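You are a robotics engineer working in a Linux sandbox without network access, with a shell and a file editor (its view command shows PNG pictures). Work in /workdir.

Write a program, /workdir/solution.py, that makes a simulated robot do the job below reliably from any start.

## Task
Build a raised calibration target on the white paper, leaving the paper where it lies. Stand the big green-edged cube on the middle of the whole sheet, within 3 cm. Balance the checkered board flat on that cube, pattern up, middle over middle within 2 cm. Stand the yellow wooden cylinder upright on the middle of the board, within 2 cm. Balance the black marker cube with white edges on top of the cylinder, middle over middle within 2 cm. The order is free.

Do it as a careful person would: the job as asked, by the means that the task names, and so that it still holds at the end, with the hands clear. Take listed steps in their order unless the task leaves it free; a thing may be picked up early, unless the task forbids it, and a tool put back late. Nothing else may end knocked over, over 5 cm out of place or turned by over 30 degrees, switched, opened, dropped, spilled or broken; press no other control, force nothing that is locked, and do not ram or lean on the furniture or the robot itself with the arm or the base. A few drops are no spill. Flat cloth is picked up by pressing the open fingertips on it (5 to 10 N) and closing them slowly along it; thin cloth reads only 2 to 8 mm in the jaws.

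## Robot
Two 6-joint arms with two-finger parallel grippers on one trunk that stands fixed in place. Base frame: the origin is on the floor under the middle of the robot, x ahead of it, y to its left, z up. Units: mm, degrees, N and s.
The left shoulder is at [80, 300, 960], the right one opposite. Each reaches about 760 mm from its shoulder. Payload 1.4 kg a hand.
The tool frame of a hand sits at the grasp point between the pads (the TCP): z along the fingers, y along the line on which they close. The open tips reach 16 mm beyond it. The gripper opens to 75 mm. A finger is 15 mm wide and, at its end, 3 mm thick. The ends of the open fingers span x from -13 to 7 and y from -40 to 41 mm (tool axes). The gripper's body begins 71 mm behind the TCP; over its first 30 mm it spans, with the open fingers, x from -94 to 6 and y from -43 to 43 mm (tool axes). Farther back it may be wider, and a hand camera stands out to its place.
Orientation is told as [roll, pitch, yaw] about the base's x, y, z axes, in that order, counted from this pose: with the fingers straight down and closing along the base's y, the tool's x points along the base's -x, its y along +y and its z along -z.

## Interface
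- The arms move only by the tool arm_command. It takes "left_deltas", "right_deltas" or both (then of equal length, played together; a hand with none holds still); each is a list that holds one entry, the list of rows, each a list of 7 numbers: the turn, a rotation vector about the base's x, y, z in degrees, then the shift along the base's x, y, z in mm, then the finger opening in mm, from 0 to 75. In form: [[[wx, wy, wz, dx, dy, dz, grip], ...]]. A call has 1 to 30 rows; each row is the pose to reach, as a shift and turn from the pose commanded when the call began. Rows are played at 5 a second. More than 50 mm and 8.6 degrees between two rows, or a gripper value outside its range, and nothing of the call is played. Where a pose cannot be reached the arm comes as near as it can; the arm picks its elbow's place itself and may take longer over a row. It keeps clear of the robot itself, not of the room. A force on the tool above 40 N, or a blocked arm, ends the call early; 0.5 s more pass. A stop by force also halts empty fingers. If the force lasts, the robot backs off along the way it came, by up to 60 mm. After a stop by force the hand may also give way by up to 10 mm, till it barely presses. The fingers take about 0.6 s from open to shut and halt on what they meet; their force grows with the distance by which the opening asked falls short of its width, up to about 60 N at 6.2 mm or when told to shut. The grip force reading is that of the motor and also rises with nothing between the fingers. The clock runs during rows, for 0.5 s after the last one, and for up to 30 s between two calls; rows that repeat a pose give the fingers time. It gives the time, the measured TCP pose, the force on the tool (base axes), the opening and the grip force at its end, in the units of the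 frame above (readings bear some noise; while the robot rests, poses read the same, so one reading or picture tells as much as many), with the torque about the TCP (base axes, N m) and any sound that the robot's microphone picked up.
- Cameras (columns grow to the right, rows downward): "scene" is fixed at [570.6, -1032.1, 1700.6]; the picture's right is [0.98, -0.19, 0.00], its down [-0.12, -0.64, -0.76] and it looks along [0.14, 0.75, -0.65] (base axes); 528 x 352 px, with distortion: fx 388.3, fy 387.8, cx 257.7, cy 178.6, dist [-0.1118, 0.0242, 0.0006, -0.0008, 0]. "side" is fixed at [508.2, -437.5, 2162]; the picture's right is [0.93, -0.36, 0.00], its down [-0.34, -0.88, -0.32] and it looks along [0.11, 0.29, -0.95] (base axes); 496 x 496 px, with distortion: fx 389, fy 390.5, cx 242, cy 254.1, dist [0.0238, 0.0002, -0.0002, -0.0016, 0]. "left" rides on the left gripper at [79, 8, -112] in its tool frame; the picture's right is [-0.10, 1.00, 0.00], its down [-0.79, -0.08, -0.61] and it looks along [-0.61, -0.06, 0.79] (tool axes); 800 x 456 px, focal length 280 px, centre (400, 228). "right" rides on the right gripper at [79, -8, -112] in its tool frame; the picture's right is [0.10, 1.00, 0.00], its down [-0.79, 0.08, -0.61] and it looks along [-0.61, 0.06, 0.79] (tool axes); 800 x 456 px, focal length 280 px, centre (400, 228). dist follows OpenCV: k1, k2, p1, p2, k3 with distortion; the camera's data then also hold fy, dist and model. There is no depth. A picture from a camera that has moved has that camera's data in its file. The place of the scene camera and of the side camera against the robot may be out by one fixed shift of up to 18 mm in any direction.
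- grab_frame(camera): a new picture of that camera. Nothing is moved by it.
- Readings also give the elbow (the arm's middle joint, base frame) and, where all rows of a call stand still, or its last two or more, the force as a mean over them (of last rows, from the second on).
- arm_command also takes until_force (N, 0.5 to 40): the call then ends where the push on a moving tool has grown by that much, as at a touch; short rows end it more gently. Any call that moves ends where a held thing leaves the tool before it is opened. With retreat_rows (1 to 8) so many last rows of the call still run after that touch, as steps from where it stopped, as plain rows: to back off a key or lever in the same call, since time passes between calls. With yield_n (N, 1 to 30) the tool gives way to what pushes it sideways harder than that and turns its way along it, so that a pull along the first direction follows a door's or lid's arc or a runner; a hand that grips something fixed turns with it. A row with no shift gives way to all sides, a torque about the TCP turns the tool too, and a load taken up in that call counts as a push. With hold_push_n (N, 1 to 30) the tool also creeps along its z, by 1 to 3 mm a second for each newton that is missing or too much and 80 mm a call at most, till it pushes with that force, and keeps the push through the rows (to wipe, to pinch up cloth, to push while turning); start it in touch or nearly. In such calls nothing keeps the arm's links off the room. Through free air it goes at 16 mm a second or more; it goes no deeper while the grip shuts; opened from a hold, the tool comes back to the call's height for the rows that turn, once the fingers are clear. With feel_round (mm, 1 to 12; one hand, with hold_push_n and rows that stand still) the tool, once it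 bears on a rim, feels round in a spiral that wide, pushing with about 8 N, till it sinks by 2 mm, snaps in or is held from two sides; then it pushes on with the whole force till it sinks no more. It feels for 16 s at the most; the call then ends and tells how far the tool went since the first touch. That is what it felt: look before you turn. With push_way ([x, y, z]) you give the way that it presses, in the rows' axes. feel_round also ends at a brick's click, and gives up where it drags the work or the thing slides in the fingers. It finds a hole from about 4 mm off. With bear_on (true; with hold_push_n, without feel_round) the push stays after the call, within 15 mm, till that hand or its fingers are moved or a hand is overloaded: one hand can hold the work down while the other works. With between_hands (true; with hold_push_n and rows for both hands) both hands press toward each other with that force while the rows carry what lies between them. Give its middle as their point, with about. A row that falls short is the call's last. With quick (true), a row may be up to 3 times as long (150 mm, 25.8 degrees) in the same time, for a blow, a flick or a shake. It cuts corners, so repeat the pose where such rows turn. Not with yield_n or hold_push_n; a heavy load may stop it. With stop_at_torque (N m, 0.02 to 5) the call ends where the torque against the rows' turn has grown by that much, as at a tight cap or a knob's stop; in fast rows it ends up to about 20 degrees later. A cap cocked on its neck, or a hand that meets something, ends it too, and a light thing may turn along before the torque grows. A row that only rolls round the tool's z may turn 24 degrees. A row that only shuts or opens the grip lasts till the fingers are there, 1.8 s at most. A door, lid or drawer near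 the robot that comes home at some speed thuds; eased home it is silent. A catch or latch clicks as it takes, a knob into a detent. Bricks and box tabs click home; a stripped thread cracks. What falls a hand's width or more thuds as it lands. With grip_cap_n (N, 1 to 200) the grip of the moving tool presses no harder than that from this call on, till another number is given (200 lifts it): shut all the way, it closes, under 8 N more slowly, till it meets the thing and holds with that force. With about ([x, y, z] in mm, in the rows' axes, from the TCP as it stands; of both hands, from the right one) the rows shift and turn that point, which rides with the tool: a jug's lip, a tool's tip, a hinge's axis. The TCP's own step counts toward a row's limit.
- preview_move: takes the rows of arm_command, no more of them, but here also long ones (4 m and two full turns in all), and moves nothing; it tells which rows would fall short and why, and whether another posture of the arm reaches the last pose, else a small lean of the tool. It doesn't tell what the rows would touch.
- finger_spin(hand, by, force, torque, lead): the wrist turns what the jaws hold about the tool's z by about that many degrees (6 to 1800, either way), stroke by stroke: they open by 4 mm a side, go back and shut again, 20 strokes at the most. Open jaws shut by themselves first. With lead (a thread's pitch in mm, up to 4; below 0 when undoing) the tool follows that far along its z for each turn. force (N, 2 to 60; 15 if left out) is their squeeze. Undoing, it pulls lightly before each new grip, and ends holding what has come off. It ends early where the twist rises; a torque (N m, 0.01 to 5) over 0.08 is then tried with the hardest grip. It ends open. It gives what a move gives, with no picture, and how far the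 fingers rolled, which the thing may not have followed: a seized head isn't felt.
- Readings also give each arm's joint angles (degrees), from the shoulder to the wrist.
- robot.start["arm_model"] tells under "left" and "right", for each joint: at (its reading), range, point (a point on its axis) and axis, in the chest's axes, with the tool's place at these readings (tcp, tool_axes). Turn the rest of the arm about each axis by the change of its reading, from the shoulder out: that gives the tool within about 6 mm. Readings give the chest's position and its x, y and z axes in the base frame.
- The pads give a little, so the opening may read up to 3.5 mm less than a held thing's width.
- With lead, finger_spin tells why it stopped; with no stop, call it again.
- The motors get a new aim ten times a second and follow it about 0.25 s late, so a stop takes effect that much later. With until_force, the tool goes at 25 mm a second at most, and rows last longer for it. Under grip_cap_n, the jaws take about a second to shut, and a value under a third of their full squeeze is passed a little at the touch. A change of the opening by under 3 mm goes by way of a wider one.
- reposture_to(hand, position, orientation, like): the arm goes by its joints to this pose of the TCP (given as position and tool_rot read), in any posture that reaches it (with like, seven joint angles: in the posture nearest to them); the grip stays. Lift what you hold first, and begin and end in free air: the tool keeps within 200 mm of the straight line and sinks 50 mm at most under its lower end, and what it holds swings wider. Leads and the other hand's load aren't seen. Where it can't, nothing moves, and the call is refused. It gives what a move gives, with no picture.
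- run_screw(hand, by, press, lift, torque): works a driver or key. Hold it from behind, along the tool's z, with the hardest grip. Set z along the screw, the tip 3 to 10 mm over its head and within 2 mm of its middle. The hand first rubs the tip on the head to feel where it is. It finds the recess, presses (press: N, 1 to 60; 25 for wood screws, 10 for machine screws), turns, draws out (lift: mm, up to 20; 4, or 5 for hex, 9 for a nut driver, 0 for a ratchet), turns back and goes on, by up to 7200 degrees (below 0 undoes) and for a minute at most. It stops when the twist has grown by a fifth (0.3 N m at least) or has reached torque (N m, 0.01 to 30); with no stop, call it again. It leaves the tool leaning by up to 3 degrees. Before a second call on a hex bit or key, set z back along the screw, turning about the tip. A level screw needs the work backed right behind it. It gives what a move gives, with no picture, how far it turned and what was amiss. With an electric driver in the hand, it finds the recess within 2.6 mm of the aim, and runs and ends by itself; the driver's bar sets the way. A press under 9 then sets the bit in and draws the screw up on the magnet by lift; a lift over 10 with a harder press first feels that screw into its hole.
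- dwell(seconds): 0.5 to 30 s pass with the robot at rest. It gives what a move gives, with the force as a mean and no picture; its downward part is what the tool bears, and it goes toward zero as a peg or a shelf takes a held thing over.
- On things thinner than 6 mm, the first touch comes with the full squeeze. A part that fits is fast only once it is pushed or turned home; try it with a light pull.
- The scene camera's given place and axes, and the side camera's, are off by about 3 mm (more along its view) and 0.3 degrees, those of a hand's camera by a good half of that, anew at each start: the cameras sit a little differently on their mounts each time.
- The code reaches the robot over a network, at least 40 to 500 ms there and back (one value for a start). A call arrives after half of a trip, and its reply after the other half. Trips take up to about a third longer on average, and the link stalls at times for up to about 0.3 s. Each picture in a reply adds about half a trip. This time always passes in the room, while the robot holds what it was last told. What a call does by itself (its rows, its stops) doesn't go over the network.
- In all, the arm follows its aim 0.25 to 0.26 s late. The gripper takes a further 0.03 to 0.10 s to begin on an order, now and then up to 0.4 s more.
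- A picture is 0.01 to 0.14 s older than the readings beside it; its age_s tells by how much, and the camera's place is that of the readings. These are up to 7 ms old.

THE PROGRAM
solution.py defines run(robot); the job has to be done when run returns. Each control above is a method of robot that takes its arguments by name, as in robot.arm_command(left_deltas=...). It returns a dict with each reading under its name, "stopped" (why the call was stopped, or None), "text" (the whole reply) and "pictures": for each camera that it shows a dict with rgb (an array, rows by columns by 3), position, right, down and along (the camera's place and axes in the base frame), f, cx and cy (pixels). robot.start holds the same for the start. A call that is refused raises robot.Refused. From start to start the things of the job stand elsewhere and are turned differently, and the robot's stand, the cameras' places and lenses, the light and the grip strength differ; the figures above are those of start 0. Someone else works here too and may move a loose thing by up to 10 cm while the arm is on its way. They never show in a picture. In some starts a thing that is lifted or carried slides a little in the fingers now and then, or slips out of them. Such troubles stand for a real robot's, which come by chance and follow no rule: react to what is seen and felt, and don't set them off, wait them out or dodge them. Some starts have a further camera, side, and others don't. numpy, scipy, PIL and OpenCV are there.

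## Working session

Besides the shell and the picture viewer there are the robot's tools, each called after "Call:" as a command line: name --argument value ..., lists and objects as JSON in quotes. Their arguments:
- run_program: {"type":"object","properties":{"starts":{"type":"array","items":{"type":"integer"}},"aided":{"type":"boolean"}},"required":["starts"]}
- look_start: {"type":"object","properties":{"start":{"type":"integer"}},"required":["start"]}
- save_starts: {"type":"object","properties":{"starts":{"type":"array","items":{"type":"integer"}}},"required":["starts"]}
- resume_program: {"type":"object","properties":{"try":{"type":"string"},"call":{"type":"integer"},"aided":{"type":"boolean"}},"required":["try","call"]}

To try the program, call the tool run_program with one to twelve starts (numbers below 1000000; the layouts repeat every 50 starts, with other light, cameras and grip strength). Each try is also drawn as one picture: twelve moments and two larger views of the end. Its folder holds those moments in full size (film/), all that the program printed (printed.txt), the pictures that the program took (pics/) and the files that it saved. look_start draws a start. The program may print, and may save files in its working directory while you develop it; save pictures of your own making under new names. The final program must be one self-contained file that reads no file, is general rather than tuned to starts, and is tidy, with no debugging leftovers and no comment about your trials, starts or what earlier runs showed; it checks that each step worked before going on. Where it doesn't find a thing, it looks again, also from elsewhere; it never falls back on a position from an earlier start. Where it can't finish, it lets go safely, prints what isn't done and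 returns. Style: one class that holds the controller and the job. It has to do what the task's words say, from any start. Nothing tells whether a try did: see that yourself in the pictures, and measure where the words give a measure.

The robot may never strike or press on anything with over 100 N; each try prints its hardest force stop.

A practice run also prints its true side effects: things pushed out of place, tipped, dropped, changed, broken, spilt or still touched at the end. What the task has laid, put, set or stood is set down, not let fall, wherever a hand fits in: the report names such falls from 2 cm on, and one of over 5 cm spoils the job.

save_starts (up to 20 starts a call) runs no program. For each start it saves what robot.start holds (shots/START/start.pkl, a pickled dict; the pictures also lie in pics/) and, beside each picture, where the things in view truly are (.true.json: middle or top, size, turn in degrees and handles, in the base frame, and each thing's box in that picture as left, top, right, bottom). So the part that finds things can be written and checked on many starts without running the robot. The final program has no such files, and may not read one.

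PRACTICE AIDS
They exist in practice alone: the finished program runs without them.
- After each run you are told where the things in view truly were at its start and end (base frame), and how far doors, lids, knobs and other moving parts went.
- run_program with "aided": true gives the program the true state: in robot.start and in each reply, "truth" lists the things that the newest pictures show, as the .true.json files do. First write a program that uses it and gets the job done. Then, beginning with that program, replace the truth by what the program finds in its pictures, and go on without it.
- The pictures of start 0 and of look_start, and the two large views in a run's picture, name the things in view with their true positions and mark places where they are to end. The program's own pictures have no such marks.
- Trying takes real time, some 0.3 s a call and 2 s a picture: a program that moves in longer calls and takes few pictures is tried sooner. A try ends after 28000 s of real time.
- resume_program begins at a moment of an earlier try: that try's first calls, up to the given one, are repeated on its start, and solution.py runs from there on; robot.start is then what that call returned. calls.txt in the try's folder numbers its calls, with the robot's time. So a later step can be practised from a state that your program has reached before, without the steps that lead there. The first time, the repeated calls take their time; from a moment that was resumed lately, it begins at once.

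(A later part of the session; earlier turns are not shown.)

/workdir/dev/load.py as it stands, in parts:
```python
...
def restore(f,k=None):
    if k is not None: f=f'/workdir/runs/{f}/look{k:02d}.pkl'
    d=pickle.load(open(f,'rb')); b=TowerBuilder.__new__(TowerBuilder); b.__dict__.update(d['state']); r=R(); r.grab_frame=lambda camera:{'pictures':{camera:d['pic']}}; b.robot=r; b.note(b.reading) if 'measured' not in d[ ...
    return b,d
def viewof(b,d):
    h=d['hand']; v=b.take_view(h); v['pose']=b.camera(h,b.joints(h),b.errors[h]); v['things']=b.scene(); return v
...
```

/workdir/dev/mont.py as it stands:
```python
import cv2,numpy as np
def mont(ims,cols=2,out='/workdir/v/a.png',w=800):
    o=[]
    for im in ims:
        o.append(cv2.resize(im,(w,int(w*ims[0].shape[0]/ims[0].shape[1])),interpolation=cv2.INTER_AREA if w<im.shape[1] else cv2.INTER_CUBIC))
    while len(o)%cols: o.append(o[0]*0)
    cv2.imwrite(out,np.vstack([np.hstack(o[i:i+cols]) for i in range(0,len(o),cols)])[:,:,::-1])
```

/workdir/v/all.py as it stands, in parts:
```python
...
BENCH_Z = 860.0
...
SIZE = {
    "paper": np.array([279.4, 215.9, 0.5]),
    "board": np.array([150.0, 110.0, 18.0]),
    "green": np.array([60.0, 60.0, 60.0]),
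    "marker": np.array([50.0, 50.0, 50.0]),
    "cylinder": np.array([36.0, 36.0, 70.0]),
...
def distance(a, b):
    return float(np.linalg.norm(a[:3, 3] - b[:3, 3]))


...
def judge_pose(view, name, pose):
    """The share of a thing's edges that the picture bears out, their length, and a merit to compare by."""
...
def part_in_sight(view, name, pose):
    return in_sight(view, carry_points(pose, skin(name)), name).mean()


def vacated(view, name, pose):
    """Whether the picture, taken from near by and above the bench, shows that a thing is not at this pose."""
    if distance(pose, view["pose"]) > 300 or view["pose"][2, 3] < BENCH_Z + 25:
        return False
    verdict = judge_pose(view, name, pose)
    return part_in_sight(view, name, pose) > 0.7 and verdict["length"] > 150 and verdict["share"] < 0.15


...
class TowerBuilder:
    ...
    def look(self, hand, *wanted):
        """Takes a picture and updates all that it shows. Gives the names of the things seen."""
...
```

View /workdir/v/m.png

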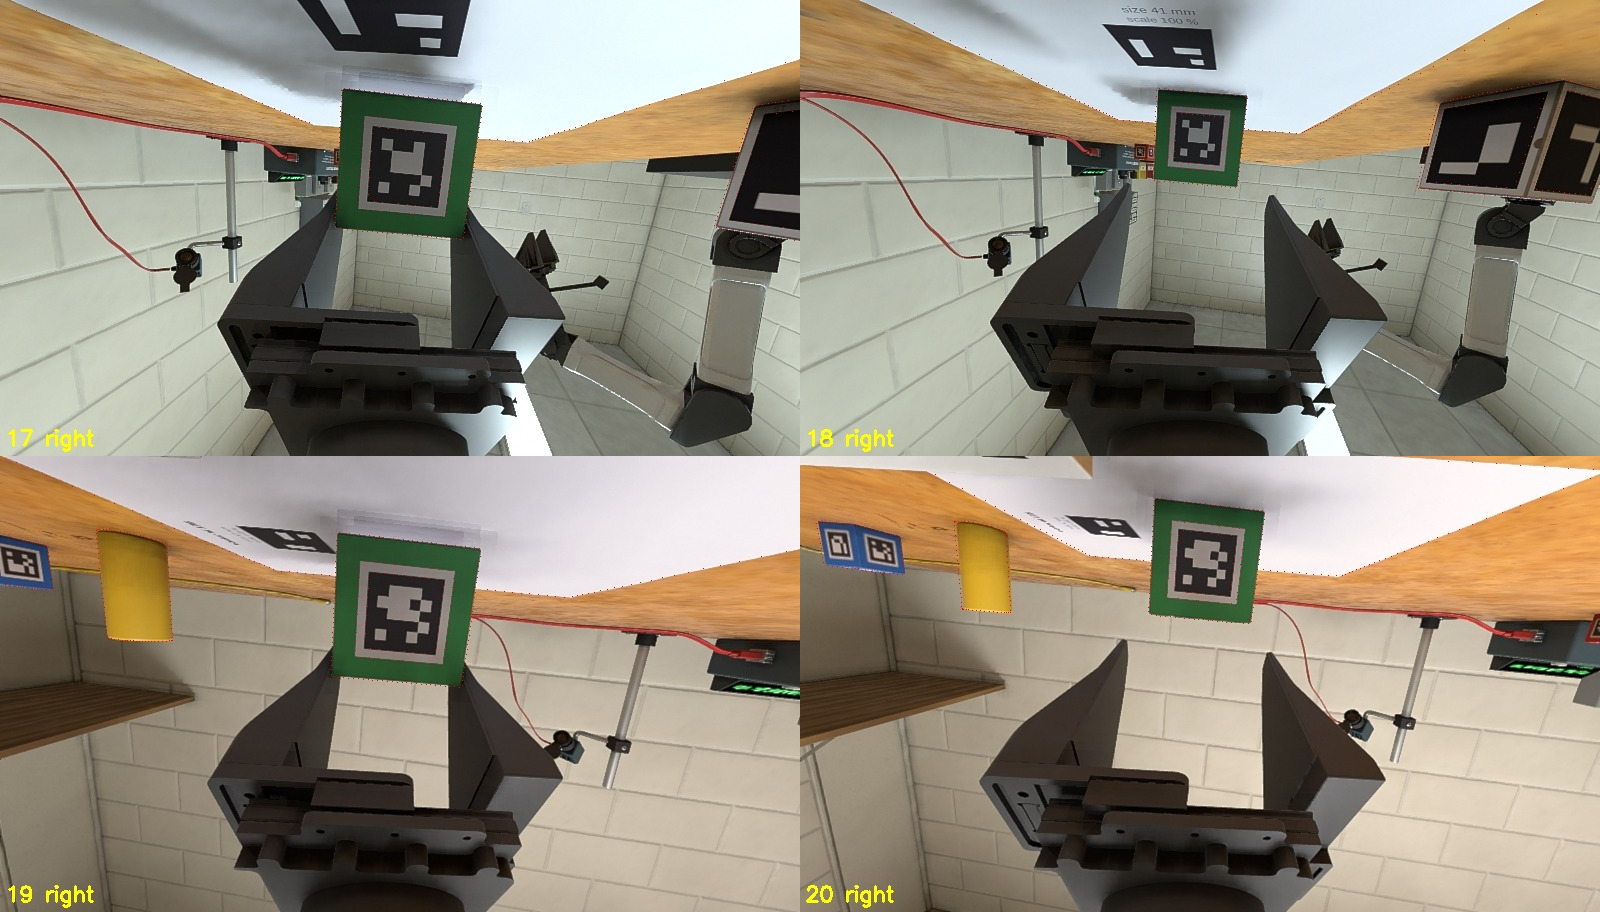

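```bash
cd /workdir/dev; cat > c12.py <<'E'
# wanted things that a look did not see: how much of them should have been visible, and had they really moved?
exec(open('load.py').read())
import re
for r in sorted(glob.glob('/workdir/runs/0[23][0-9]_*')):
    if os.path.basename(r)[:3] not in('020','026','027','030'): continue
    for line in open(r+'/log.txt'):
        m=re.match(r'\[\d+ \d+s\] look(\d+) (.)(.*)',line)
        if not m: continue
        k=int(m.group(1)); b,d=restore(os.path.basename(r),k)
        for n in d['wanted']:
            if n in SIZE and n in b.things and n[:3] not in m.group(3):
                v=viewof(b,d); p=b.things[n]; j=judge_pose(v,n,p); T=d['truth'].get(n)
                err=np.hypot(*(p[:2,3]-T['centre'][:2])) if T else -1
                print(os.path.basename(r),k,n,'err %3d'%err,'len %4d share %.2f part %.2f dist %3d camz %3d'%(j['length'],j['share'],part_in_sight(v,n,p),distance(p,v['pose']),v['pose'][2,3]-BENCH_Z),'vacated' if vacated(v,n,p) else '','doubted' if n in b.doubted else '')
E
python c12.py > /tmp/c12.txt; wc -l /tmp/c12.txt; awk '$7>=100' /tmp/c12.txt | sort -k3,3 -k5,5n
```

```text
125 /tmp/c12.txt
026_start107 39 board err  11 len  631 share 0.02 part 0.67 dist 126 camz  89  
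027_start118 34 board err  14 len 1110 share 0.09 part 0.90 dist 249 camz 172 vacated doubted
027_start118 35 board err  14 len  915 share 0.05 part 0.93 dist 314 camz 219  doubted
027_start118 36 board err  14 len  814 share 0.09 part 0.81 dist 314 camz 227  doubted
027_start118 37 board err  14 len 1182 share 0.08 part 0.79 dist 301 camz 218  doubted
027_start118 38 board err  14 len 1299 share 0.04 part 0.93 dist 257 camz 179 vacated doubted
027_start118 39 board err  14 len 1117 share 0.05 part 0.51 dist 231 camz 185  doubted
027_start118 40 board err  14 len 1125 share 0.09 part 0.70 dist 384 camz 205  doubted
027_start118 41 board err  14 len 1202 share 0.14 part 0.46 dist 283 camz 180  doubted
027_start118 42 board err  14 len  644 share 0.09 part 0.16 dist 255 camz 144  doubted
027_start118 43 board err  14 len  484 share 0.12 part 0.69 dist 408 camz 205  doubted
027_start118 44 board err  14 len  819 share 0.02 part 0.91 dist 292 camz 152 vacated doubted
027_start118 45 board err  14 len 1278 share 0.04 part 0.63 dist 240 camz 185  doubted
027_start118 47 board err  14 len  646 share 0.07 part 0.71 dist 501 camz 209  doubted
027_start118 48 board err  14 len  319 share 0.03 part 0.13 dist 478 camz 185  doubted
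027_start118 49 board err  14 len 1032 share 0.13 part 0.93 dist 410 camz 226  doubted
027_start118 50 board err  14 len  857 share 0.11 part 0.94 dist 376 camz 153  doubted
027_start118 51 board err  14 len 1337 share 0.06 part 0.51 dist 294 camz 184  doubted
027_start128 29 board err  15 len 1115 share 0.12 part 1.00 dist 253 camz 171 vacated doubted
027_start128 34 board err  23 len 3214 share 0.15 part 0.70 dist  80 camz  37  
027_start127 16 board err  55 len 2043 share 0.07 part 0.51 dist 113 camz 114  
027_start127 17 board err  55 len 2444 share 0.01 part 0.57 dist  99 camz  99  
030_start210 20 board err  71 len 2125 share 0.00 part 0.57 dist 117 camz 116  
030_start210 21 board err  72 len 2746 share 0.00 part 0.60 dist 102 camz  99  
027_start101 40 board err  94 len 3324 share 0.11 part 0.59 dist  63 camz  36  
027_start101 42 board err  94 len 1303 share 0.03 part 0.96 dist 251 camz 218 vacated doubted
027_start101 43 board err  94 len 1259 share 0.03 part 0.96 dist 262 camz 231 vacated doubted
026_start119 43 cylinder err   0 len  444 share 0.00 part 1.00 dist 136 camz -17  
020_start24 38 cylinder err   1 len  195 share 0.00 part 0.28 dist 152 camz 187  
020_start69 55 cylinder err   1 len  452 share 0.00 part 1.00 dist 134 camz -17  
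020_start69 43 cylinder err   2 len  449 share 0.00 part 1.00 dist 135 camz -17  
020_start69 47 cylinder err   2 len  453 share 0.00 part 1.00 dist 134 camz -16  
020_start69 51 cylinder err   2 len  452 share 0.00 part 1.00 dist 134 camz -16  
026_start107 38 cylinder err   9 len  453 share 0.00 part 1.00 dist 133 camz -16  
020_start57 43 cylinder err  10 len  449 share 0.00 part 1.00 dist 135 camz -17  
020_start57 47 cylinder err  10 len  456 share 0.00 part 1.00 dist 133 camz -16  
020_start57 51 cylinder err  10 len  445 share 0.00 part 1.00 dist 135 camz -18  
020_start57 55 cylinder err  10 len  448 share 0.00 part 1.00 dist 135 camz -16  
026_start164 36 cylinder err  54 len  361 share 0.00 part 1.00 dist 183 camz  68 vacated 
027_start102 34 cylinder err 142 len  270 share 0.00 part 1.00 dist 247 camz 217 vacated doubted
027_start101 55 green err   6 len  123 share 0.58 part 0.25 dist 350 camz 260  
030_start210 12 green err  16 len  521 share 0.24 part 0.78 dist 217 camz 110  
030_start219 48 marker err   1 len  440 share 0.33 part 1.00 dist 186 camz -49  
030_start219 49 marker err   1 len  594 share 0.10 part 1.00 dist 140 camz -50  
020_start69 62 marker err   2 len  462 share 0.35 part 1.00 dist 178 camz -45  
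020_start69 63 marker err   2 len  624 share 0.35 part 1.00 dist 134 camz -47  
026_start119 49 marker err   2 len  448 share 0.30 part 1.00 dist 183 camz -49  
026_start119 50 marker err   2 len  600 share 0.33 part 1.00 dist 139 camz -50  
030_start269 46 marker err   4 len  443 share 0.53 part 1.00 dist 185 camz -49  
030_start269 47 marker err   4 len  585 share 0.19 part 1.00 dist 142 camz -52  
026_start158 38 marker err   5 len  394 share 0.57 part 1.00 dist 134 camz -10  
026_start162 37 marker err   6 len  387 share 0.29 part 1.00 dist 136 camz -13  
027_start102 50 marker err   6 len  501 share 0.02 part 1.00 dist 137 camz -16  
020_start25 43 marker err   8 len  403 share 0.00 part 1.00 dist 134 camz   6  
020_start25 47 marker err   8 len  406 share 0.43 part 1.00 dist 134 camz   7  
020_start54 43 marker err   8 len  384 share 0.26 part 1.00 dist 138 camz -14  
027_start125 47 marker err   8 len  518 share 0.13 part 1.00 dist 133 camz -15  
020_start28 38 marker err   9 len  393 share 0.00 part 1.00 dist 134 camz -12  
020_start28 42 marker err   9 len  388 share 0.19 part 1.00 dist 136 camz -12  
020_start28 45 marker err   9 len  386 share 0.24 part 1.00 dist 136 camz -12  
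020_start28 48 marker err   9 len  389 share 0.18 part 1.00 dist 135 camz -11  
026_start107 53 marker err  10 len  606 share 0.00 part 1.00 dist 136 camz -32  
020_start57 68 marker err  11 len  310 share 0.38 part 1.00 dist 180 camz -24  
020_start57 69 marker err  11 len  594 share 0.00 part 1.00 dist 139 camz -33  
030_start207 56 marker err  11 len  285 share 0.50 part 1.00 dist 182 camz -11  
030_start207 57 marker err  11 len  523 share 0.00 part 1.00 dist 136 camz -21  
020_start57 72 marker err  12 len  304 share 0.60 part 1.00 dist 183 camz -24  
020_start57 73 marker err  12 len  615 share 0.00 part 1.00 dist 134 camz -30  
020_start57 77 marker err  12 len  596 share 0.00 part 1.00 dist 138 camz -34  
020_start57 80 marker err  12 len  306 share 0.68 part 1.00 dist 181 camz -23  
020_start57 81 marker err  12 len  597 share 0.07 part 1.00 dist 138 camz -33  
030_start257 57 marker err  16 len  617 share 0.00 part 1.00 dist 134 camz -28  
027_start128 41 paper err  18 len  670 share 0.03 part 0.54 dist 153 camz  63  
027_start103 12 paper err  56 len  652 share 0.00 part 0.55 dist 160 camz  83  
027_start103 13 paper err  56 len  522 share 0.01 part 0.75 dist 381 camz 200  
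```

```bash
cd /workdir/dev; ls; wc -l p*.py; cat mk.sh; cat p1_geometry.py
```

```text
a1.py
a2.py
a3.py
a4.py
a5.py
a6.py
a7.py
b1.py
b2.py
c1.py
c10.py
c11.py
c12.py
c2.py
c3.py
c4.py
c5.py
c6.py
c7.py
c8.py
c9.py
devwrap.py
droptest.py
e1.py
e2.py
e3.py
e4.py
err.pkl
final_028.py
kin0.py
last_dev.py
load.py
m1.py
m2.py
m3.py
m4.py
m5.py
m6.py
mk.sh
mont.py
old
old2
old3
old4
p1_geometry.py
p2_vision.py
p3_sense.py
p4_plan.py
p5_move.py
p6_job.py
t1.py
t2.py
t3.py
t4.py
t5.py
t6.py
tiptest.py
vis0.py
x1.py
x2.py
x3.py
x3h.py
x4.py
  346 p1_geometry.py
  311 p2_vision.py
  246 p3_sense.py
  295 p4_plan.py
  125 p5_move.py
  325 p6_job.py
 1648 total
cd /workdir/dev; cat p[0-9]_*.py > ../solution.py; [ "$1" = final ] || cat devwrap.py >> ../solution.py; python -c "import ast;ast.parse(open('/workdir/solution.py').read())"
"""Builds a raised calibration target on the paper: green cube, board, cylinder, marker cube.

The hand cameras fit edge models of the things. One Kalman filter joins these fits into the
things' places and into each arm's calibration. Grips and routes are chosen by searching a
kinematic and collision model. The board is too wide for the jaws, so it is first drawn over the
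bench's front edge and then taken by its rim.

Units are mm and degrees. A pose is a 4 x 4 matrix in the base frame; most functions also take
stacks of poses.
"""
from itertools import product

import cv2
import numpy as np
from scipy.spatial.transform import Rotation

# ---------------------------------------------------------------- the things

BENCH_Z = 860.0
NEAREST_EDGE = 280.0
LAYERS = ("green", "board", "cylinder", "marker")
SIZE = {
    "paper": np.array([279.4, 215.9, 0.5]),
    "board": np.array([150.0, 110.0, 18.0]),
    "green": np.array([60.0, 60.0, 60.0]),
    "marker": np.array([50.0, 50.0, 50.0]),
    "cylinder": np.array([36.0, 36.0, 70.0]),
    "blue": np.array([40.0, 40.0, 40.0]),
}
LABEL = {"paper": "paper", "board": "checkered board", "green": "green cube",
         "marker": "marker cube", "cylinder": "cylinder", "blue": "blue cube"}
WEIGHT = {"green": 1.4, "board": 2.0, "cylinder": 0.45, "marker": 1.0}  # N
SUPPORT = dict(zip(LAYERS, ("paper",) + LAYERS))
ALLOWED_OFFSET = {"green": 30.0, "board": 20.0, "cylinder": 20.0, "marker": 20.0}
WANTED_OFFSET = {"green": 25.0, "board": 11.0, "cylinder": 11.0, "marker": 11.0}

# Where a hand's camera looks first (y counts toward the hand's own side), and where it searches.
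SURVEY_POINTS = [(480, 280), (620, 250), (580, 60), (470, 80)]
SEARCH_POINTS = [(x, y) for y in (0, -200, 200, -400, 400) for x in (420, 570, 720)]

# ---------------------------------------------------------------- the robot

SIDE = {"left": 1, "right": -1}
OTHER = {"left": "right", "right": "left"}
OPEN = 75.0
SHOULDER, UPPER_ARM, FOREARM, WRIST_LINK, FOREARM_BEND = 20.0, 264.0, 252.2, 73.9, 13.77
LEAST_FOLD = 10.0  # The elbow is never straightened further.
TCP_TO_WRIST = np.array([-43.6, 0.0, -166.6])
JOINT_LOW = np.array([-110.0, -80.0, 20.0, -88.0, -88.0, -118.0])
JOINT_HIGH = np.array([110.0, 118.0, 172.0, 88.0, 88.0, 118.0])
COMPLIANCE = np.array([0.72, 0.72, 0.72, 5.7, 5.7, 5.7])  # degrees per N m
IDLE_LAG = np.array([0.2, 0.0, 0.15, 0.2, 0.28, 0.27])
LAG_PER_LEVER = np.array([0.0, 1.7, 0.85, 2.5, 2.5, 0.0])
HAND_MIDDLE = np.array([-30.0, 0.0, -100.0])
BERTH = 28.0  # The room that is left round a travelling hand.
ARM_BERTH = 100.0  # The radius of the room that is left to the other arm.
PLATFORM_MIDDLE, PLATFORM_HALF = np.array([20.0, 0.0, 835.0]), np.array([150.0, 425.0, 27.0])
FINGERS_DOWN = np.diag([-1.0, 1.0, -1.0, 1.0])

# Spheres (x, y, z, radius) in the tool frame; a finger's y counts from its inner face.
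FINGER_SPHERES = np.array(
    [(x, 2.5, z, 2.5) for x in (-10.5, -3, 4.5) for z in (13.5, 0)]
    + [(x, 4, -15, 4) for x in (-15, -6, 3)] + [(x, 7, -32, 7) for x in (-30, -15, 0)]
    + [(x, 10, -48, 10) for x in (-52, -28, -3)] + [(x, 13, -62, 13) for x in (-78, -54, -30, -6)])
BODY_SPHERES = np.array(
    [(x, y, -86, 17) for x in (-79, -44, -9) for y in (-33, 0, 33)]
    + [(-44, 0, z, 32) for z in (-115, -142, -167)] + [(x, 0, -120, 7) for x in (5, 30, 55)])
CAMERA_SPHERE = {hand: (85, 8 * side, -120, 18) for hand, side in SIDE.items()}
HAND_OUTLINE = np.array([(0, 0, -15), (-45, 0, -85), (-45, 0, -160), (55, 0, -120)])
FOREARM_SPHERES = np.array([(0, 0, z, 40) for z in (-252, -190, -126, -63, 0)])
WRIST_SPHERES = np.array([(0, 0, 35, 35), (45, 0, 0, 35)])
PARKED = {hand: np.array([40.0 * side, -10.0, 105.0, 50.0, 0.0, 0.0]) for hand, side in SIDE.items()}

# How far an arm may be from its readings: joint zeros, base pose, camera mount, joint play.
ARM_SPREAD = np.array([0.6, 0.6, 0.7, 3.0, 2.0, 3.0,
                       9.0, 3.0, 3.0, 0.4, 0.4, 0.1,
                       1.7, 1.7, 1.7, 0.2, 0.2, 0.2,
                       0.1, 0.1, 0.1, 0.15, 0.15, 0.15])
ZEROS, BASE, MOUNT, PLAY = (slice(i, i + 6) for i in (0, 6, 12, 18))

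# The filter's state: the errors of both arms, then a small step of each thing's pose.
SLOT = {"left": slice(0, 24), "right": slice(24, 48),
        **{name: slice(48 + 6 * i, 54 + 6 * i) for i, name in enumerate(SIZE)}}
ANYWHERE, ANYWHERE_FLAT = [60, 60, 60, 30, 30, 30], [60, 60, 0.4, 0.25, 0.25, 30]


# ---------------------------------------------------------------- poses and kinematics

def about(axis, degrees):
    """Turn about the axis "x", "y" or "z"."""
    angle = np.radians(np.asarray(degrees, float))
    i, j = {"x": (1, 2), "y": (2, 0), "z": (0, 1)}[axis]
    pose = np.tile(np.eye(4), angle.shape + (1, 1))
    pose[..., i, i] = pose[..., j, j] = np.cos(angle)
    pose[..., j, i], pose[..., i, j] = np.sin(angle), -np.sin(angle)
    return pose


def shift(vector):
    vector = np.asarray(vector, float)
    pose = np.tile(np.eye(4), vector.shape[:-1] + (1, 1))
    pose[..., :3, 3] = vector
    return pose


def rise(height):
    return shift(np.multiply.outer(height, [0.0, 0.0, 1.0]))


def inverse(pose):
    return np.linalg.inv(pose)


def carry_points(pose, points):
    return points @ np.swapaxes(pose[..., :3, :3], -1, -2) + pose[..., None, :3, 3]


def nudged(pose, step):
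    """The pose shifted by step[:3] and turned about its own origin by the vector step[3:]."""
    result = pose.copy()
    result[:3, 3] += step[:3]
    result[:3, :3] = cv2.Rodrigues(np.radians(step[3:]))[0] @ pose[:3, :3]
    return result


def step_between(start, end):
    """The step for which nudged(start, step) is end."""
    turn = Rotation.from_matrix(end[:3, :3] @ start[:3, :3].T).as_rotvec(degrees=True)
    return np.r_[end[:3, 3] - start[:3, 3], turn]


def distance(a, b):
    return float(np.linalg.norm(a[:3, 3] - b[:3, 3]))


def bearing(vector):
    return np.degrees(np.arctan2(vector[..., 1], vector[..., 0]))


def tilt(pose):
    return float(np.degrees(np.arccos(np.clip(pose[2, 2], -1, 1))))


def pointing(heading, pitch, roll=0.0):
    """Tool orientation: pitch 0 is straight down, 90 is level along the heading."""
    return about("z", heading) @ about("y", -np.asarray(pitch)) @ about("z", roll) @ FINGERS_DOWN


def read_pose(reply, hand):
    turn = np.eye(4)
    turn[:3, :3] = Rotation.from_euler("xyz", reply[f"{hand}_tool_rot"], degrees=True).as_matrix()
    return shift(reply[f"{hand}_position"]) @ turn @ FINGERS_DOWN


def arm_frames(joints):
    """Poses of elbow, forearm's end, wrist and tool, seen from the arm's foot."""
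    swing, shoulder, elbow, pitch, yaw, roll = np.moveaxis(joints, -1, 0)
    upper = about("z", swing) @ shift([SHOULDER, 0, 0]) @ about("y", shoulder) @ rise(UPPER_ARM)
    fore = upper @ about("y", elbow - FOREARM_BEND) @ rise(FOREARM)
    wrist = fore @ about("y", pitch + FOREARM_BEND - 180) @ rise(-WRIST_LINK)
    tool = wrist @ about("x", yaw) @ about("z", roll) @ FINGERS_DOWN @ shift(-TCP_TO_WRIST)
    return upper, fore, wrist, tool


def arm_joints(tool):
    """Joint angles for a tool pose seen from the arm's foot; too far a pose gives a stretched arm."""
    wrist = (tool @ shift(TCP_TO_WRIST))[..., :3, 3]
    swing = bearing(wrist)
    local = about("z", -swing) @ tool @ FINGERS_DOWN
    yaw = -np.arcsin(np.clip(local[..., 1, 2], -1, 1))
    lean = np.arctan2(local[..., 0, 2], local[..., 2, 2])
    roll = np.arctan2(local[..., 1, 0], local[..., 1, 1])
    out = np.hypot(wrist[..., 0], wrist[..., 1]) - SHOULDER + WRIST_LINK * np.sin(lean)
    up = wrist[..., 2] + WRIST_LINK * np.cos(lean)
    fold = (out ** 2 + up ** 2 - UPPER_ARM ** 2 - FOREARM ** 2) / (2 * UPPER_ARM * FOREARM)
    fold = np.arccos(np.clip(fold, -1, np.cos(np.radians(LEAST_FOLD))))
    shoulder = np.arctan2(out, up) - np.arctan2(FOREARM * np.sin(fold),
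                                                UPPER_ARM + FOREARM * np.cos(fold))
    elbow = fold + np.radians(FOREARM_BEND)
    angles = np.degrees([shoulder, elbow, lean + np.pi - shoulder - elbow, yaw, roll])
    return np.stack([swing, *angles], axis=-1)


def levers(joints, point):
    """By how many metres a point of the tool frame rises for a radian of each joint."""
    up, down = ((arm_frames(joints[..., None, :] + step)[-1] @ shift(point))[..., 2, 3]
                for step in (np.eye(6), -np.eye(6)))
    return (up - down) / np.radians(2) / 1000


def joint_lag(joints):
    """How far friction lets each joint trail its command; it grows with the weight that the joint bears."""
    return IDLE_LAG + LAG_PER_LEVER * np.abs(levers(joints, HAND_MIDDLE))


def load_sag(joints, name, grip):
    """How far each joint must be sent on to bear a held thing's weight."""
    return COMPLIANCE * WEIGHT[name] * levers(joints, inverse(grip)[:3, 3])


def within_limits(joints):
    return np.clip(joints, JOINT_LOW + 1, JOINT_HIGH - 1)


def joint_path(*stops):
    """Joint angles in small steps through the stops."""
    legs = [np.linspace(a, b, int(np.abs(b - a).max() / 1.5) + 2)[1:] for a, b in zip(stops, stops[1:])]
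    return np.vstack([stops[0], *legs])


def joint_margin(joints):
    """The least way that a joint has left; for the elbow, 3 mm of spare reach count as a degree."""
    fold = np.radians(joints[..., 2] - FOREARM_BEND)
    spare_reach = (UPPER_ARM + FOREARM) * (1 - np.cos(fold / 2))
    return np.minimum(np.minimum(joints - JOINT_LOW, JOINT_HIGH - joints).min(axis=-1), spare_reach / 3 - 1)


def straight_line(start, end, spacing):
    step = step_between(start, end)
    count = int(max(np.linalg.norm(step[:3]) / spacing, np.linalg.norm(step[3:]) / 4)) + 1
    return np.array([nudged(start, step * t) for t in np.linspace(0, 1, count + 1)])


FOOT = {hand: shift([60.0, 300.0 * side, 960.0]) for hand, side in SIDE.items()}


# ---------------------------------------------------------------- shapes

CUBE_TURNS = np.array([face @ about("z", spin) for spin in (0, 90, 180, 270) for face in (
    np.eye(4), about("x", 90), about("x", -90), about("y", 90), about("y", -90), about("x", 180))])


def corners(name):
    if name != "cylinder":
        return np.array(list(product((-0.5, 0.5), repeat=3))) * SIZE[name]
    angles = np.radians(np.arange(0, 360, 10))
    return np.array([(np.cos(a), np.sin(a), end) for a in angles for end in (-1, 1)]) * SIZE[name] / 2


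def skin(name):
    """Points spread over a thing's surface."""
    axes = [np.linspace(-size / 2, size / 2, int(size / 28) + 2) for size in SIZE[name]]
    points = np.array(list(product(*axes)))
    if name == "cylinder":
        points[:, :2] *= SIZE[name][0] / 2 / np.maximum(np.hypot(*points.T[:2]), 1)[:, None]
    return points


def box_distance(points, half):
    outside = np.abs(points) - half
    return np.linalg.norm(np.maximum(outside, 0), axis=-1) + np.minimum(outside.max(axis=-1), 0)


def thing_distance(name, pose, points):
    local = (points - pose[:3, 3]) @ pose[:3, :3]
    if name == "cylinder":
        local = np.stack([np.hypot(local[..., 0], local[..., 1]), local[..., 2]], axis=-1)
        return box_distance(local, SIZE[name][1:] / 2)
    return box_distance(local, SIZE[name] / 2)


def likest(name, pose, model):
    """Of the poses in which the thing looks just the same, the one turned most like model."""
    if name == "cylinder":
        axis = pose[:3, 2] * (1 if pose[:3, 2] @ model[:3, 2] >= 0 else -1)
        turn = Rotation.align_vectors([axis], [model[:3, 2]])[0].as_rotvec(degrees=True)
        return nudged(model, np.r_[pose[:3, 3] - model[:3, 3], turn])
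    turns = {"board": np.eye(4)[None], "paper": about("z", [0, 180])}.get(name, CUBE_TURNS)
    options = pose @ turns
    return options[np.argmax((options[:, :3, :3] * model[:3, :3]).sum(axis=(1, 2)))]


def standing(name, place, yaw, level):
    return shift([place[0], place[1], level + SIZE[name][2] / 2]) @ about("z", yaw)


def top_of(name, pose):
    return float(carry_points(pose, corners(name))[:, 2].max())


def bottom_of(name, pose):
    return float(carry_points(pose, corners(name))[:, 2].min())


# ---------------------------------------------------------------- grips

RIM_DEPTH = 16.0  # So far inside the board's rim the TCP goes.
PAD_CORNERS = np.array(list(product((-9, 6), [0], (0, 14))))


def block_grips(*seats):
    """Tool poses in an upright thing's frame with the jaws closing level, and what each costs.

    A seat is the TCP's height over the middle and how far it stays short of it.
    """
    choices = list(product(seats, range(-40, 96, 4)))
    return (np.array([rise(height) @ pointing(0, pitch) @ rise(-short) for (height, short), pitch in choices]),
            np.array([0.004 * height + 0.02 * short + 0.001 * abs(pitch - 30)
                      for (height, short), pitch in choices]))


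def rim_grips():
    """Tool poses in the board's frame with the jaws round its rim, and what each costs."""
    half = SIZE["board"] / 2 - [RIM_DEPTH, RIM_DEPTH, 9]
    grips, costs = [], []
    for x, y, heading, roll in product(np.linspace(-1, 1, 7), np.linspace(-1, 1, 5), range(0, 360, 15), (-90, 90)):
        grip = shift(half * [x, y, 0]) @ pointing(heading, 90, roll)
        middle = inverse(grip)[:3, 3]
        parts = np.vstack([BODY_SPHERES, CAMERA_SPHERE["left"]])
        room = box_distance(carry_points(grip, parts[:, :3]), SIZE["board"] / 2) - parts[:, 3]
        pad = box_distance(carry_points(grip, PAD_CORNERS), SIZE["board"] / 2 + [0, 0, 50])
        if max(abs(x), abs(y)) == 1 and room.min() > 12 and pad.max() < -3 and middle[2] > 0:
            grips.append(grip)
            costs.append(0.002 * np.linalg.norm(middle) + 0.003 * abs(middle[0]))
    return np.array(grips), np.array(costs)


GRIPS = {"green": block_grips((3, 0), (13, 0), (13, 10), (15, 20)), "marker": block_grips((3, 0), (10, 0), (10, 7)),
         "cylinder": block_grips((8, 0), (20, 0), (12, 8), (22, 7), (30, 9)), "board": rim_grips()}
GRIP_WIDTH = {"green": 60.0, "board": 18.0, "cylinder": 36.0, "marker": 50.0}
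APPROACH_WIDTH = {"green": OPEN, "board": 52.0, "cylinder": OPEN, "marker": OPEN}
LEAST_EASE = 0.1  # A plan that comes nearer to an obstacle or a joint's end is not carried out.
BACK_OFF, LIFT, HOVER = 60.0, 30.0, 10.0
FOOTHOLD = 16.0  # So far behind the bench's edge the overhanging board's middle stays.
HOOK_HEIGHT, HOOK_GAP, HOOK_LIFT = 5.0, 12.0, 50.0
LAST_PULL = 40.0  # With so much of the pull left, the board is looked at again.
FINGERTIP = np.array([7.0, 0.0, 16.0])
SIGHT = np.array([-0.30, 0.0, 0.95])  # Along this the hand camera sees past the fingers.
FAST, CARRYING, SLOW, CREEPING = 40.0, 26.0, 12.0, 5.0  # mm a row


def alike_frames(name, pose):
    """The frames in which a resting cube or cylinder may be gripped with the jaws closing level."""
    pose = likest(name, pose, np.eye(4))
    if name != "cylinder":
        return pose @ about("z", range(0, 360, 90))
    if tilt(pose) < 45:
        return pose @ about("z", range(0, 360, 8))
    return shift(pose[:3, 3]) @ np.array([about("z", bearing(pose[:3, 2]) + end) @ about("y", 90) @ about("z", spin)
                                          for end in (0, 180) for spin in (0, 180)])


def hook_pose(side, pitch, aside, gap):
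    """Tool pose with the fingertips behind a side of the board, given by a frame at its foot."""
    behind = (SIZE["board"][2] - HOOK_HEIGHT) * np.tan(np.radians(pitch)) + gap
    return side @ shift([behind, aside, HOOK_HEIGHT]) @ pointing(0, pitch) @ shift(-FINGERTIP)
```

```bash
cd /workdir/dev; cat p2_vision.py
```

```text
# ---------------------------------------------------------------- vision

# The picture channel in which a thing stands out from the bench, and those that hint at it.
OUTLINE_CHANNEL = {"board": "pale", "green": "green", "marker": "pale", "cylinder": "yellow",
                   "blue": "blue"}
BLOB_CHANNELS = {"paper": ["white"], "board": ["dark", "white"], "green": ["green"],
                 "marker": ["dark", "pale"], "cylinder": ["yellow"], "blue": ["blue"]}
HUES = set(OUTLINE_CHANNEL.values())
LEAST_SLOPE, CLEAR_SLOPE, LEAST_CLIMB = 4.0, 15.0, 12.0
VENEER = 5.0  # So far down the bench's front has the colour of its top.

# The least error of a fitted pose, and the turns from which a search sets out.
FIT_FLOOR = {name: np.repeat(floor, 3) for name, floor in {
    "paper": (0.6, 0.3), "board": (0.4, 0.25), "green": (0.4, 0.5), "marker": (0.4, 0.5),
    "cylinder": (1.2, 2.0), "blue": (1.0, 1.5)}.items()}
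RESTING_TURNS = {
    "paper": [about("z", range(0, 180, 30))], "board": [about("z", range(0, 360, 30))],
    "cylinder": [np.eye(4)[None], about("z", range(0, 180, 30)) @ about("y", 90)],
    **{name: [about("z", range(0, 90, 18))] for name in ("green", "marker", "blue")}}
# Steps that bring the board's squares onto themselves, and so can deceive a fit.
CHECKER_ALIASES = [shift([15 * i, 15 * j + 12 * flip, 0]) @ about("z", 180 * flip)
                   for i, j, flip in product(range(-2, 3), range(-2, 3), (0, 1))
                   if (i + j + flip) % 2 == 0 and abs(i) + abs(j) <= 2]


def frame_edges(middle, half, spacing, outward, gap):
    """Edge samples round a rectangle: point, way to the brighter side, face normal, spacing, gap.

    The gap is how far off the edge may be searched before a like one comes.
    """
    rows = []
    for axis, side in product((0, 1), (-1, 1)):
        count = max(2, round(2 * half[1 - axis] / spacing))
        for along in (np.arange(count) + 0.5) / count * 2 - 1:
            point, way = np.array(middle, float), np.zeros(3)
            point[axis] += side * half[axis]
            point[1 - axis] += along * (half[1 - axis] - 1)
            way[axis] = side * outward
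            rows.append([*point, *way, 0, 0, 1, spacing, gap])
    return np.array(rows)


def cube_print(name, squares):
    face = np.vstack([frame_edges((0, 0, SIZE[name][2] / 2), (half, half), 4, outward, gap)
                      for half, outward, gap in squares])
    return np.vstack([np.hstack([face[:, i:i + 3] @ turn[:3, :3].T for i in (0, 3, 6)] + [face[:, 9:]])
                      for turn in CUBE_TURNS[:6]])


PRINTED = {
    "paper": ("white", frame_edges((0, 0, 0), SIZE["paper"] / 2, 8, -1, 60)),
    "board": ("grey", np.vstack([frame_edges((15 * i - 52.5, 15 * j - 24, 9), (7.5, 7.5), 7, 1, 12)
                                 for i in range(8) for j in range(5) if (i + j) % 2 == 0])),
    "green": ("grey", cube_print("green", [(16, 1, 5), (20, -1, 4.5)])),
    "marker": ("grey", cube_print("marker", [(21, 1, 6)])),
}


def picture_pose(picture):
    pose = shift(picture["position"])
    axes = np.array([picture["right"], picture["down"], picture["along"]], float).T
    pose[:3, :3] = Rotation.from_matrix(axes).as_matrix()
    return pose


def project(view, points):
    """Pixels and depths of points in the base frame."""
    local = (points - view["pose"][:3, 3]) @ view["pose"][:3, :3]
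    return local[..., :2] / np.maximum(local[..., 2:], 1) * view["f"] + view["centre"], local[..., 2]


def sample(image, pixels):
    pixels = np.atleast_2d(pixels[..., 0]).astype("f4"), np.atleast_2d(pixels[..., 1]).astype("f4")
    return cv2.remap(image, *pixels, cv2.INTER_LINEAR, borderMode=cv2.BORDER_REPLICATE)


def make_view(picture, mount, opening):
    """A hand camera's picture as channels, with a mask of what its own hand leaves free."""
    rgb = cv2.GaussianBlur(picture["rgb"].astype("f4"), (0, 0), 0.7)
    r, g, b = np.moveaxis(rgb, -1, 0)
    warm = np.maximum(r, g)
    view = {
        "f": picture["f"], "centre": np.array([picture["cx"], picture["cy"]]) - 0.5,
        "pose": mount, "mount": mount, "opening": opening,
        "rgb": rgb, "grey": 70 * np.log(rgb.mean(axis=2) + 12), "white": rgb.min(axis=2), "dark": 255 - rgb.max(axis=2),
        "pale": 120 * np.minimum((b + 8) / (warm + 8), 1),
        "green": 150 * np.maximum((g - np.maximum(r, b)) / (g + 20), -0.1),
        "blue": 150 * np.maximum((b - warm) / (b + 20), -0.1),
        "yellow": 250 * np.maximum((np.minimum(r, g) - b) / (warm + 20), 0.3),
    }
    finger = np.array([(7, 0, 17), (-13, 0, 17), (7, 4, 17), (7, 27, -58), (7, 27, -75),
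                       (7, 0, -75), (-85, 0, -60)]) + [0, opening / 2, 0]
    body = np.array(list(product((-94, 7), (-60, 60), (-125, -62))))
    hidden = np.zeros(rgb.shape[:2], np.uint8)
    for part in (finger, finger * [1, -1, 1], body):
        cv2.fillConvexPoly(hidden, cv2.convexHull(project(view, part)[0].astype(np.int32)), 1)
    hidden[[0, -1]] = hidden[:, [0, -1]] = 1
    view["free"] = 1 - cv2.dilate(hidden, np.ones((9, 9), np.uint8))
    wood = (view["free"] > 0) & (r > g * 1.15) & (g > b * 1.5) & (r > 80)
    view["wood"] = {key: float(np.median(view[key][wood])) if wood.any() else 0.0
                    for key in ("white", "dark", "pale", "yellow")}
    return view


def mask_spheres(view, middles, radii):
    """Marks what these spheres may hide as not free."""
    for pixel, depth, radius in zip(*project(view, middles), radii):
        if depth > 20:
            cv2.circle(view["free"], tuple(pixel.astype(int).tolist()), int(view["f"] * (radius + 4) / depth), 0, -1)


def in_sight(view, points, name=None):
    """Which points lie in the picture, behind neither the hand nor another thing."""
    pixels, depth = project(view, points)
    in_hand = carry_points(view["mount"] @ inverse(view["pose"]), points)
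    in_jaws = box_distance(in_hand, np.array([60, view["opening"] / 2 + 2, 55])) < 0
    visible = (depth > 20) & ((sample(view["free"], pixels).reshape(depth.shape) > 0) | in_jaws)
    for other, pose in view["things"].items():
        if other not in (name, "paper"):
            local = (points - pose[:3, 3]) @ pose[:3, :3]
            ray = (view["pose"][:3, 3] - points) @ pose[:3, :3] + 1e-9
            half = SIZE[other] / 2 + [1.5, 1.5, -2]
            near, far = np.sort([(-half - local) / ray, (half - local) / ray], axis=0)
            visible &= np.maximum(near.max(axis=-1), 0) >= np.minimum(far.min(axis=-1), 1)
    return visible


def printed_edges(view, name, pose):
    """Visible samples of the print: point, normal in the picture, and length, gap and probe in pixels."""
    table = PRINTED[name][1]
    points = carry_points(pose, table[:, :3])
    way, facing = table[:, 3:6] @ pose[:3, :3].T, table[:, 6:9] @ pose[:3, :3].T
    ray = view["pose"][:3, 3] - points
    pixels = project(view, points)[0]
    along = project(view, points + np.cross(way, facing))[0] - pixels
    length = np.linalg.norm(along, axis=1) + 1e-9
    normals = along[:, ::-1] * [1, -1] / length[:, None]
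    across = (normals * (project(view, points + way)[0] - pixels)).sum(axis=1)
    gaps = np.abs(across) * table[:, 10]
    keep = ((ray * facing).sum(axis=1) > 0.12 * np.linalg.norm(ray, axis=1)) & (gaps > 2.2)
    edges = np.column_stack([points, normals * np.sign(across)[:, None], length * table[:, 9], gaps,
                             np.minimum(gaps / 4, 3)])
    return edges[keep & in_sight(view, points, name)]


def outline_edges(view, name, pose):
    """Visible samples of the silhouette (of the board: its white top), in the same form."""
    points = carry_points(pose, corners(name)[1::2] if name == "board" else corners(name))
    pixels, depth = project(view, points)
    if depth.min() < 20:
        return np.empty((0, 8))
    hull = cv2.convexHull(pixels.astype("f4"), returnPoints=False).ravel()
    rows, probe = [], np.clip(4 * view["f"] / depth.mean(), 2.5, 9)
    for i, j in zip(hull, np.roll(hull, 1)):
        along = pixels[j] - pixels[i]
        length = np.hypot(*along) + 1e-9
        normal = np.array([along[1], -along[0]]) / length
        normal *= np.sign(normal @ (pixels.mean(axis=0) - pixels[i]))
        count = min(int(length / 5) + 1, 30)
        rows += [[*(points[i] + (points[j] - points[i]) * (k + 0.5) / count), *normal, length / count, 40, probe]
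                 for k in range(count)]
    edges = np.array(rows)
    return edges[in_sight(view, edges[:, :3], name)]


def match_edges(view, channel, edges, reach):
    """How far along its normal each sample finds its edge in the picture; nan where it finds none.

    An edge lies where the colour changes fastest. The channel has to climb across it, unless it
    is a clear silhouette. That climb is the second row of the result.
    """
    if not len(edges):
        return np.empty((2, 0))
    offsets = np.arange(-reach - 1, reach + 1.01, 0.5)
    normals, gaps, probes = edges[:, None, 3:5], edges[:, 6:7], edges[:, None, 7:]
    pixels = project(view, edges[:, :3])[0][:, None] + normals * offsets[:, None]
    colour = sample(view["rgb"], pixels)
    slope = np.linalg.norm(colour[:, 2:] - colour[:, :-2], axis=-1)
    before, here, after = slope[:, :-2], slope[:, 1:-1], slope[:, 2:]
    pixels, offsets = pixels[:, 2:-2], offsets[2:-2]
    climb = (sample(view[channel], pixels + normals * probes)
             - sample(view[channel], pixels - normals * np.minimum(probes, 3)))
    plausible = (climb > LEAST_CLIMB) | ((here > CLEAR_SLOPE) & (climb > -LEAST_CLIMB) & (channel in HUES))
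    peak = (here >= before) & (here >= after) & (here > LEAST_SLOPE) & plausible & (np.abs(offsets) <= gaps)
    merit = peak * np.maximum(climb, LEAST_CLIMB) * np.sqrt(here) * np.exp(-0.5 * (offsets / reach) ** 2)
    best = np.arange(len(edges)), merit.argmax(axis=1)
    bend = np.minimum((before - 2 * here + after)[best], -1e-3)
    found = np.where(peak[best], offsets[best[1]] + 0.25 * (before - after)[best] / bend, np.nan)
    return np.array([found, climb[best]])


def edge_sets(view, name, pose):
    """Channel and samples of a thing's edges; the set that proves the thing best comes first."""
    sets = [(PRINTED[name][0], printed_edges(view, name, pose))] if name in PRINTED else []
    if name in OUTLINE_CHANNEL:
        sets.append((OUTLINE_CHANNEL[name], outline_edges(view, name, pose)))
    return sets


def fit_pose(view, name, guess, spread, reach):
    """Fits a thing's edges to the picture, searching from `reach` pixels down to two.

    Gives the pose, its information matrix and its judgement. `spread` is the guess's covariance.
    """
    pose, prior, information = guess, np.linalg.inv(spread), np.zeros((6, 6))
    reaches = [r for r in (30, 22, 16, 12, 9, 6, 4) if r <= reach] + [3, 2, 2]
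    for reach in reaches:
        sets = edge_sets(view, name, pose)
        if len(sets) == 2 and reach > 8 and len(sets[1][1]) > 10:
            sets = sets[1:]
        edges = np.vstack([edges for _, edges in sets])
        found = np.concatenate([match_edges(view, *each, reach)[0] for each in sets])
        trust = np.concatenate([np.full(len(e), 0.1 if k else 1.0) for k, (_, e) in enumerate(sets)])
        trust *= np.minimum(edges[:, 5] / 5, 1)
        edges, trust, found = (a[np.isfinite(found)] for a in (edges, trust, found))
        if len(edges) < 8:
            return None
        pixels, depth = project(view, edges[:, :3])
        normals = edges[:, 3:5]
        outward = (normals * (pixels - view["centre"])).sum(axis=1)
        gain = np.column_stack([normals * view["f"], -outward]) / depth[:, None] @ view["pose"][:3, :3].T
        gain = np.hstack([gain, np.radians(np.cross(edges[:, :3] - pose[:3, 3], gain))])
        noise, step = max(0.6, reach / 4), np.zeros(6)
        for softness in (3, 1.5, 1):
            weight = trust / (noise ** 2 + ((found - gain @ step) / softness) ** 2)
            information = gain.T @ (gain * weight[:, None])
            step = np.linalg.solve(information + prior,
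                                   gain.T @ (weight * found) + prior @ step_between(pose, guess))
        pose = nudged(pose, step)
    return {"pose": pose, "information": information, **judge_pose(view, name, pose)}


def judge_pose(view, name, pose):
    """The share of a thing's edges that the picture bears out, their length, and a merit to compare by."""
    slack = max(1.2, 0.6 * view["f"] / distance(pose, view["pose"]))
    shares, lengths, merit = [], [], 0.0
    for k, (channel, edges) in enumerate(edge_sets(view, name, pose)):
        found, climb = match_edges(view, channel, edges, 3)
        good = edges[:, 5] * (np.abs(found) < slack + 0.8 * k) / (edges[:, 5].sum() + 1e-9)
        shares.append(good.sum())
        lengths.append(edges[:, 5].sum())
        merit += (0.5 if k else 1) * good @ (1 + np.tanh(climb / 150))
        if channel == "green" or (channel in HUES and not k):
            shares[0] *= good @ (climb > LEAST_CLIMB) > 0.3
    return {"share": shares[0], "merit": merit, "length": lengths[0]}


def convincing(fit, share):
    return fit is not None and fit["share"] >= share and fit["length"] >= 100


def best_fit(fits, share):
    return max((fit for fit in fits if convincing(fit, share)), key=lambda fit: fit["merit"], default=None)


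def part_in_sight(view, name, pose):
    return in_sight(view, carry_points(pose, skin(name)), name).mean()


def vacated(view, name, pose):
    """Whether the picture, taken from near by and above the bench, shows that a thing is not at this pose."""
    if distance(pose, view["pose"]) > 300 or view["pose"][2, 3] < BENCH_Z + 25:
        return False
    verdict = judge_pose(view, name, pose)
    return part_in_sight(view, name, pose) > 0.7 and verdict["length"] > 150 and verdict["share"] < 0.15


def blob_middles(view, name, channel, height):
    """Places at this height where the picture has a patch of about the thing's colour and size."""
    wood = view["wood"]
    level = {"white": wood["white"] * 1.3 + 55, "dark": 255 - (255 - wood["dark"]) * 0.5,
             "pale": wood["pale"] + 30, "yellow": wood["yellow"] + 28, "green": 15, "blue": 25}[channel]
    mask = ((view[channel] > level) & (view["free"] > 0)).astype(np.uint8)
    if channel != "white":
        mask = cv2.morphologyEx(mask, cv2.MORPH_CLOSE, np.ones((9, 9), np.uint8))
    mask = cv2.morphologyEx(mask, cv2.MORPH_OPEN, np.ones((3, 3), np.uint8))
    camera, places = view["pose"], []
    for contour in cv2.findContours(mask, cv2.RETR_EXTERNAL, cv2.CHAIN_APPROX_SIMPLE)[0]:
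        hull = cv2.convexHull(contour)[:, 0]
        rays = np.column_stack([(hull - view["centre"]) / view["f"], np.ones(len(hull))]) @ camera[:3, :3].T
        if cv2.contourArea(hull) < 120 or rays[:, 2].max() > -0.03 or camera[2, 3] < height + 10:
            continue
        patch = (camera[:2, 3] + rays[:, :2] * (height - camera[2, 3]) / rays[:, 2:]).astype("f4")
        place = np.r_[cv2.minAreaRect(patch)[0], height]
        whole = project(view, corners(name) + place)[0].astype("f4")
        part = cv2.contourArea(hull) / (cv2.contourArea(cv2.convexHull(whole)) + 1e-9)
        if 0.2 < part < 1.8 and 280 < place[0] < 1000 and abs(place[1]) < 650:
            places.append(place)
    return places


def find_front_edge(view):
    """The x at which the bench's top begins, or None if the picture does not show it well."""
    xs, ys = np.arange(240, 640, 0.5), np.arange(-450, 450, 6.0)
    points = np.stack(np.meshgrid(xs, ys, [BENCH_Z]), axis=-1)[:, :, 0]
    pixels, depth = project(view, points)
    usable = in_sight(view, points) & (depth < 450)
    wood = sample(view["pale"], pixels) < view["wood"]["pale"] + 11
    samples = []
    for seen, top in zip(usable, wood):
        runs = np.convolve(seen & top, np.ones(30), "valid") == 30
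        first = runs.argmax()
        if runs.any() and first >= 30 and seen[first - 30:first].all() and top[first - 30:first].mean() < 0.3:
            samples.append(xs[first])
    if len(samples) < 15:
        return None
    edge = np.median(samples)
    slant = (edge - view["pose"][0, 3]) / (view["pose"][2, 3] - BENCH_Z)
    agreed = np.mean(np.abs(samples - edge) < 3) > 0.7 and abs(slant) < 0.9
    return edge + VENEER * max(slant, 0) if agreed else None
```

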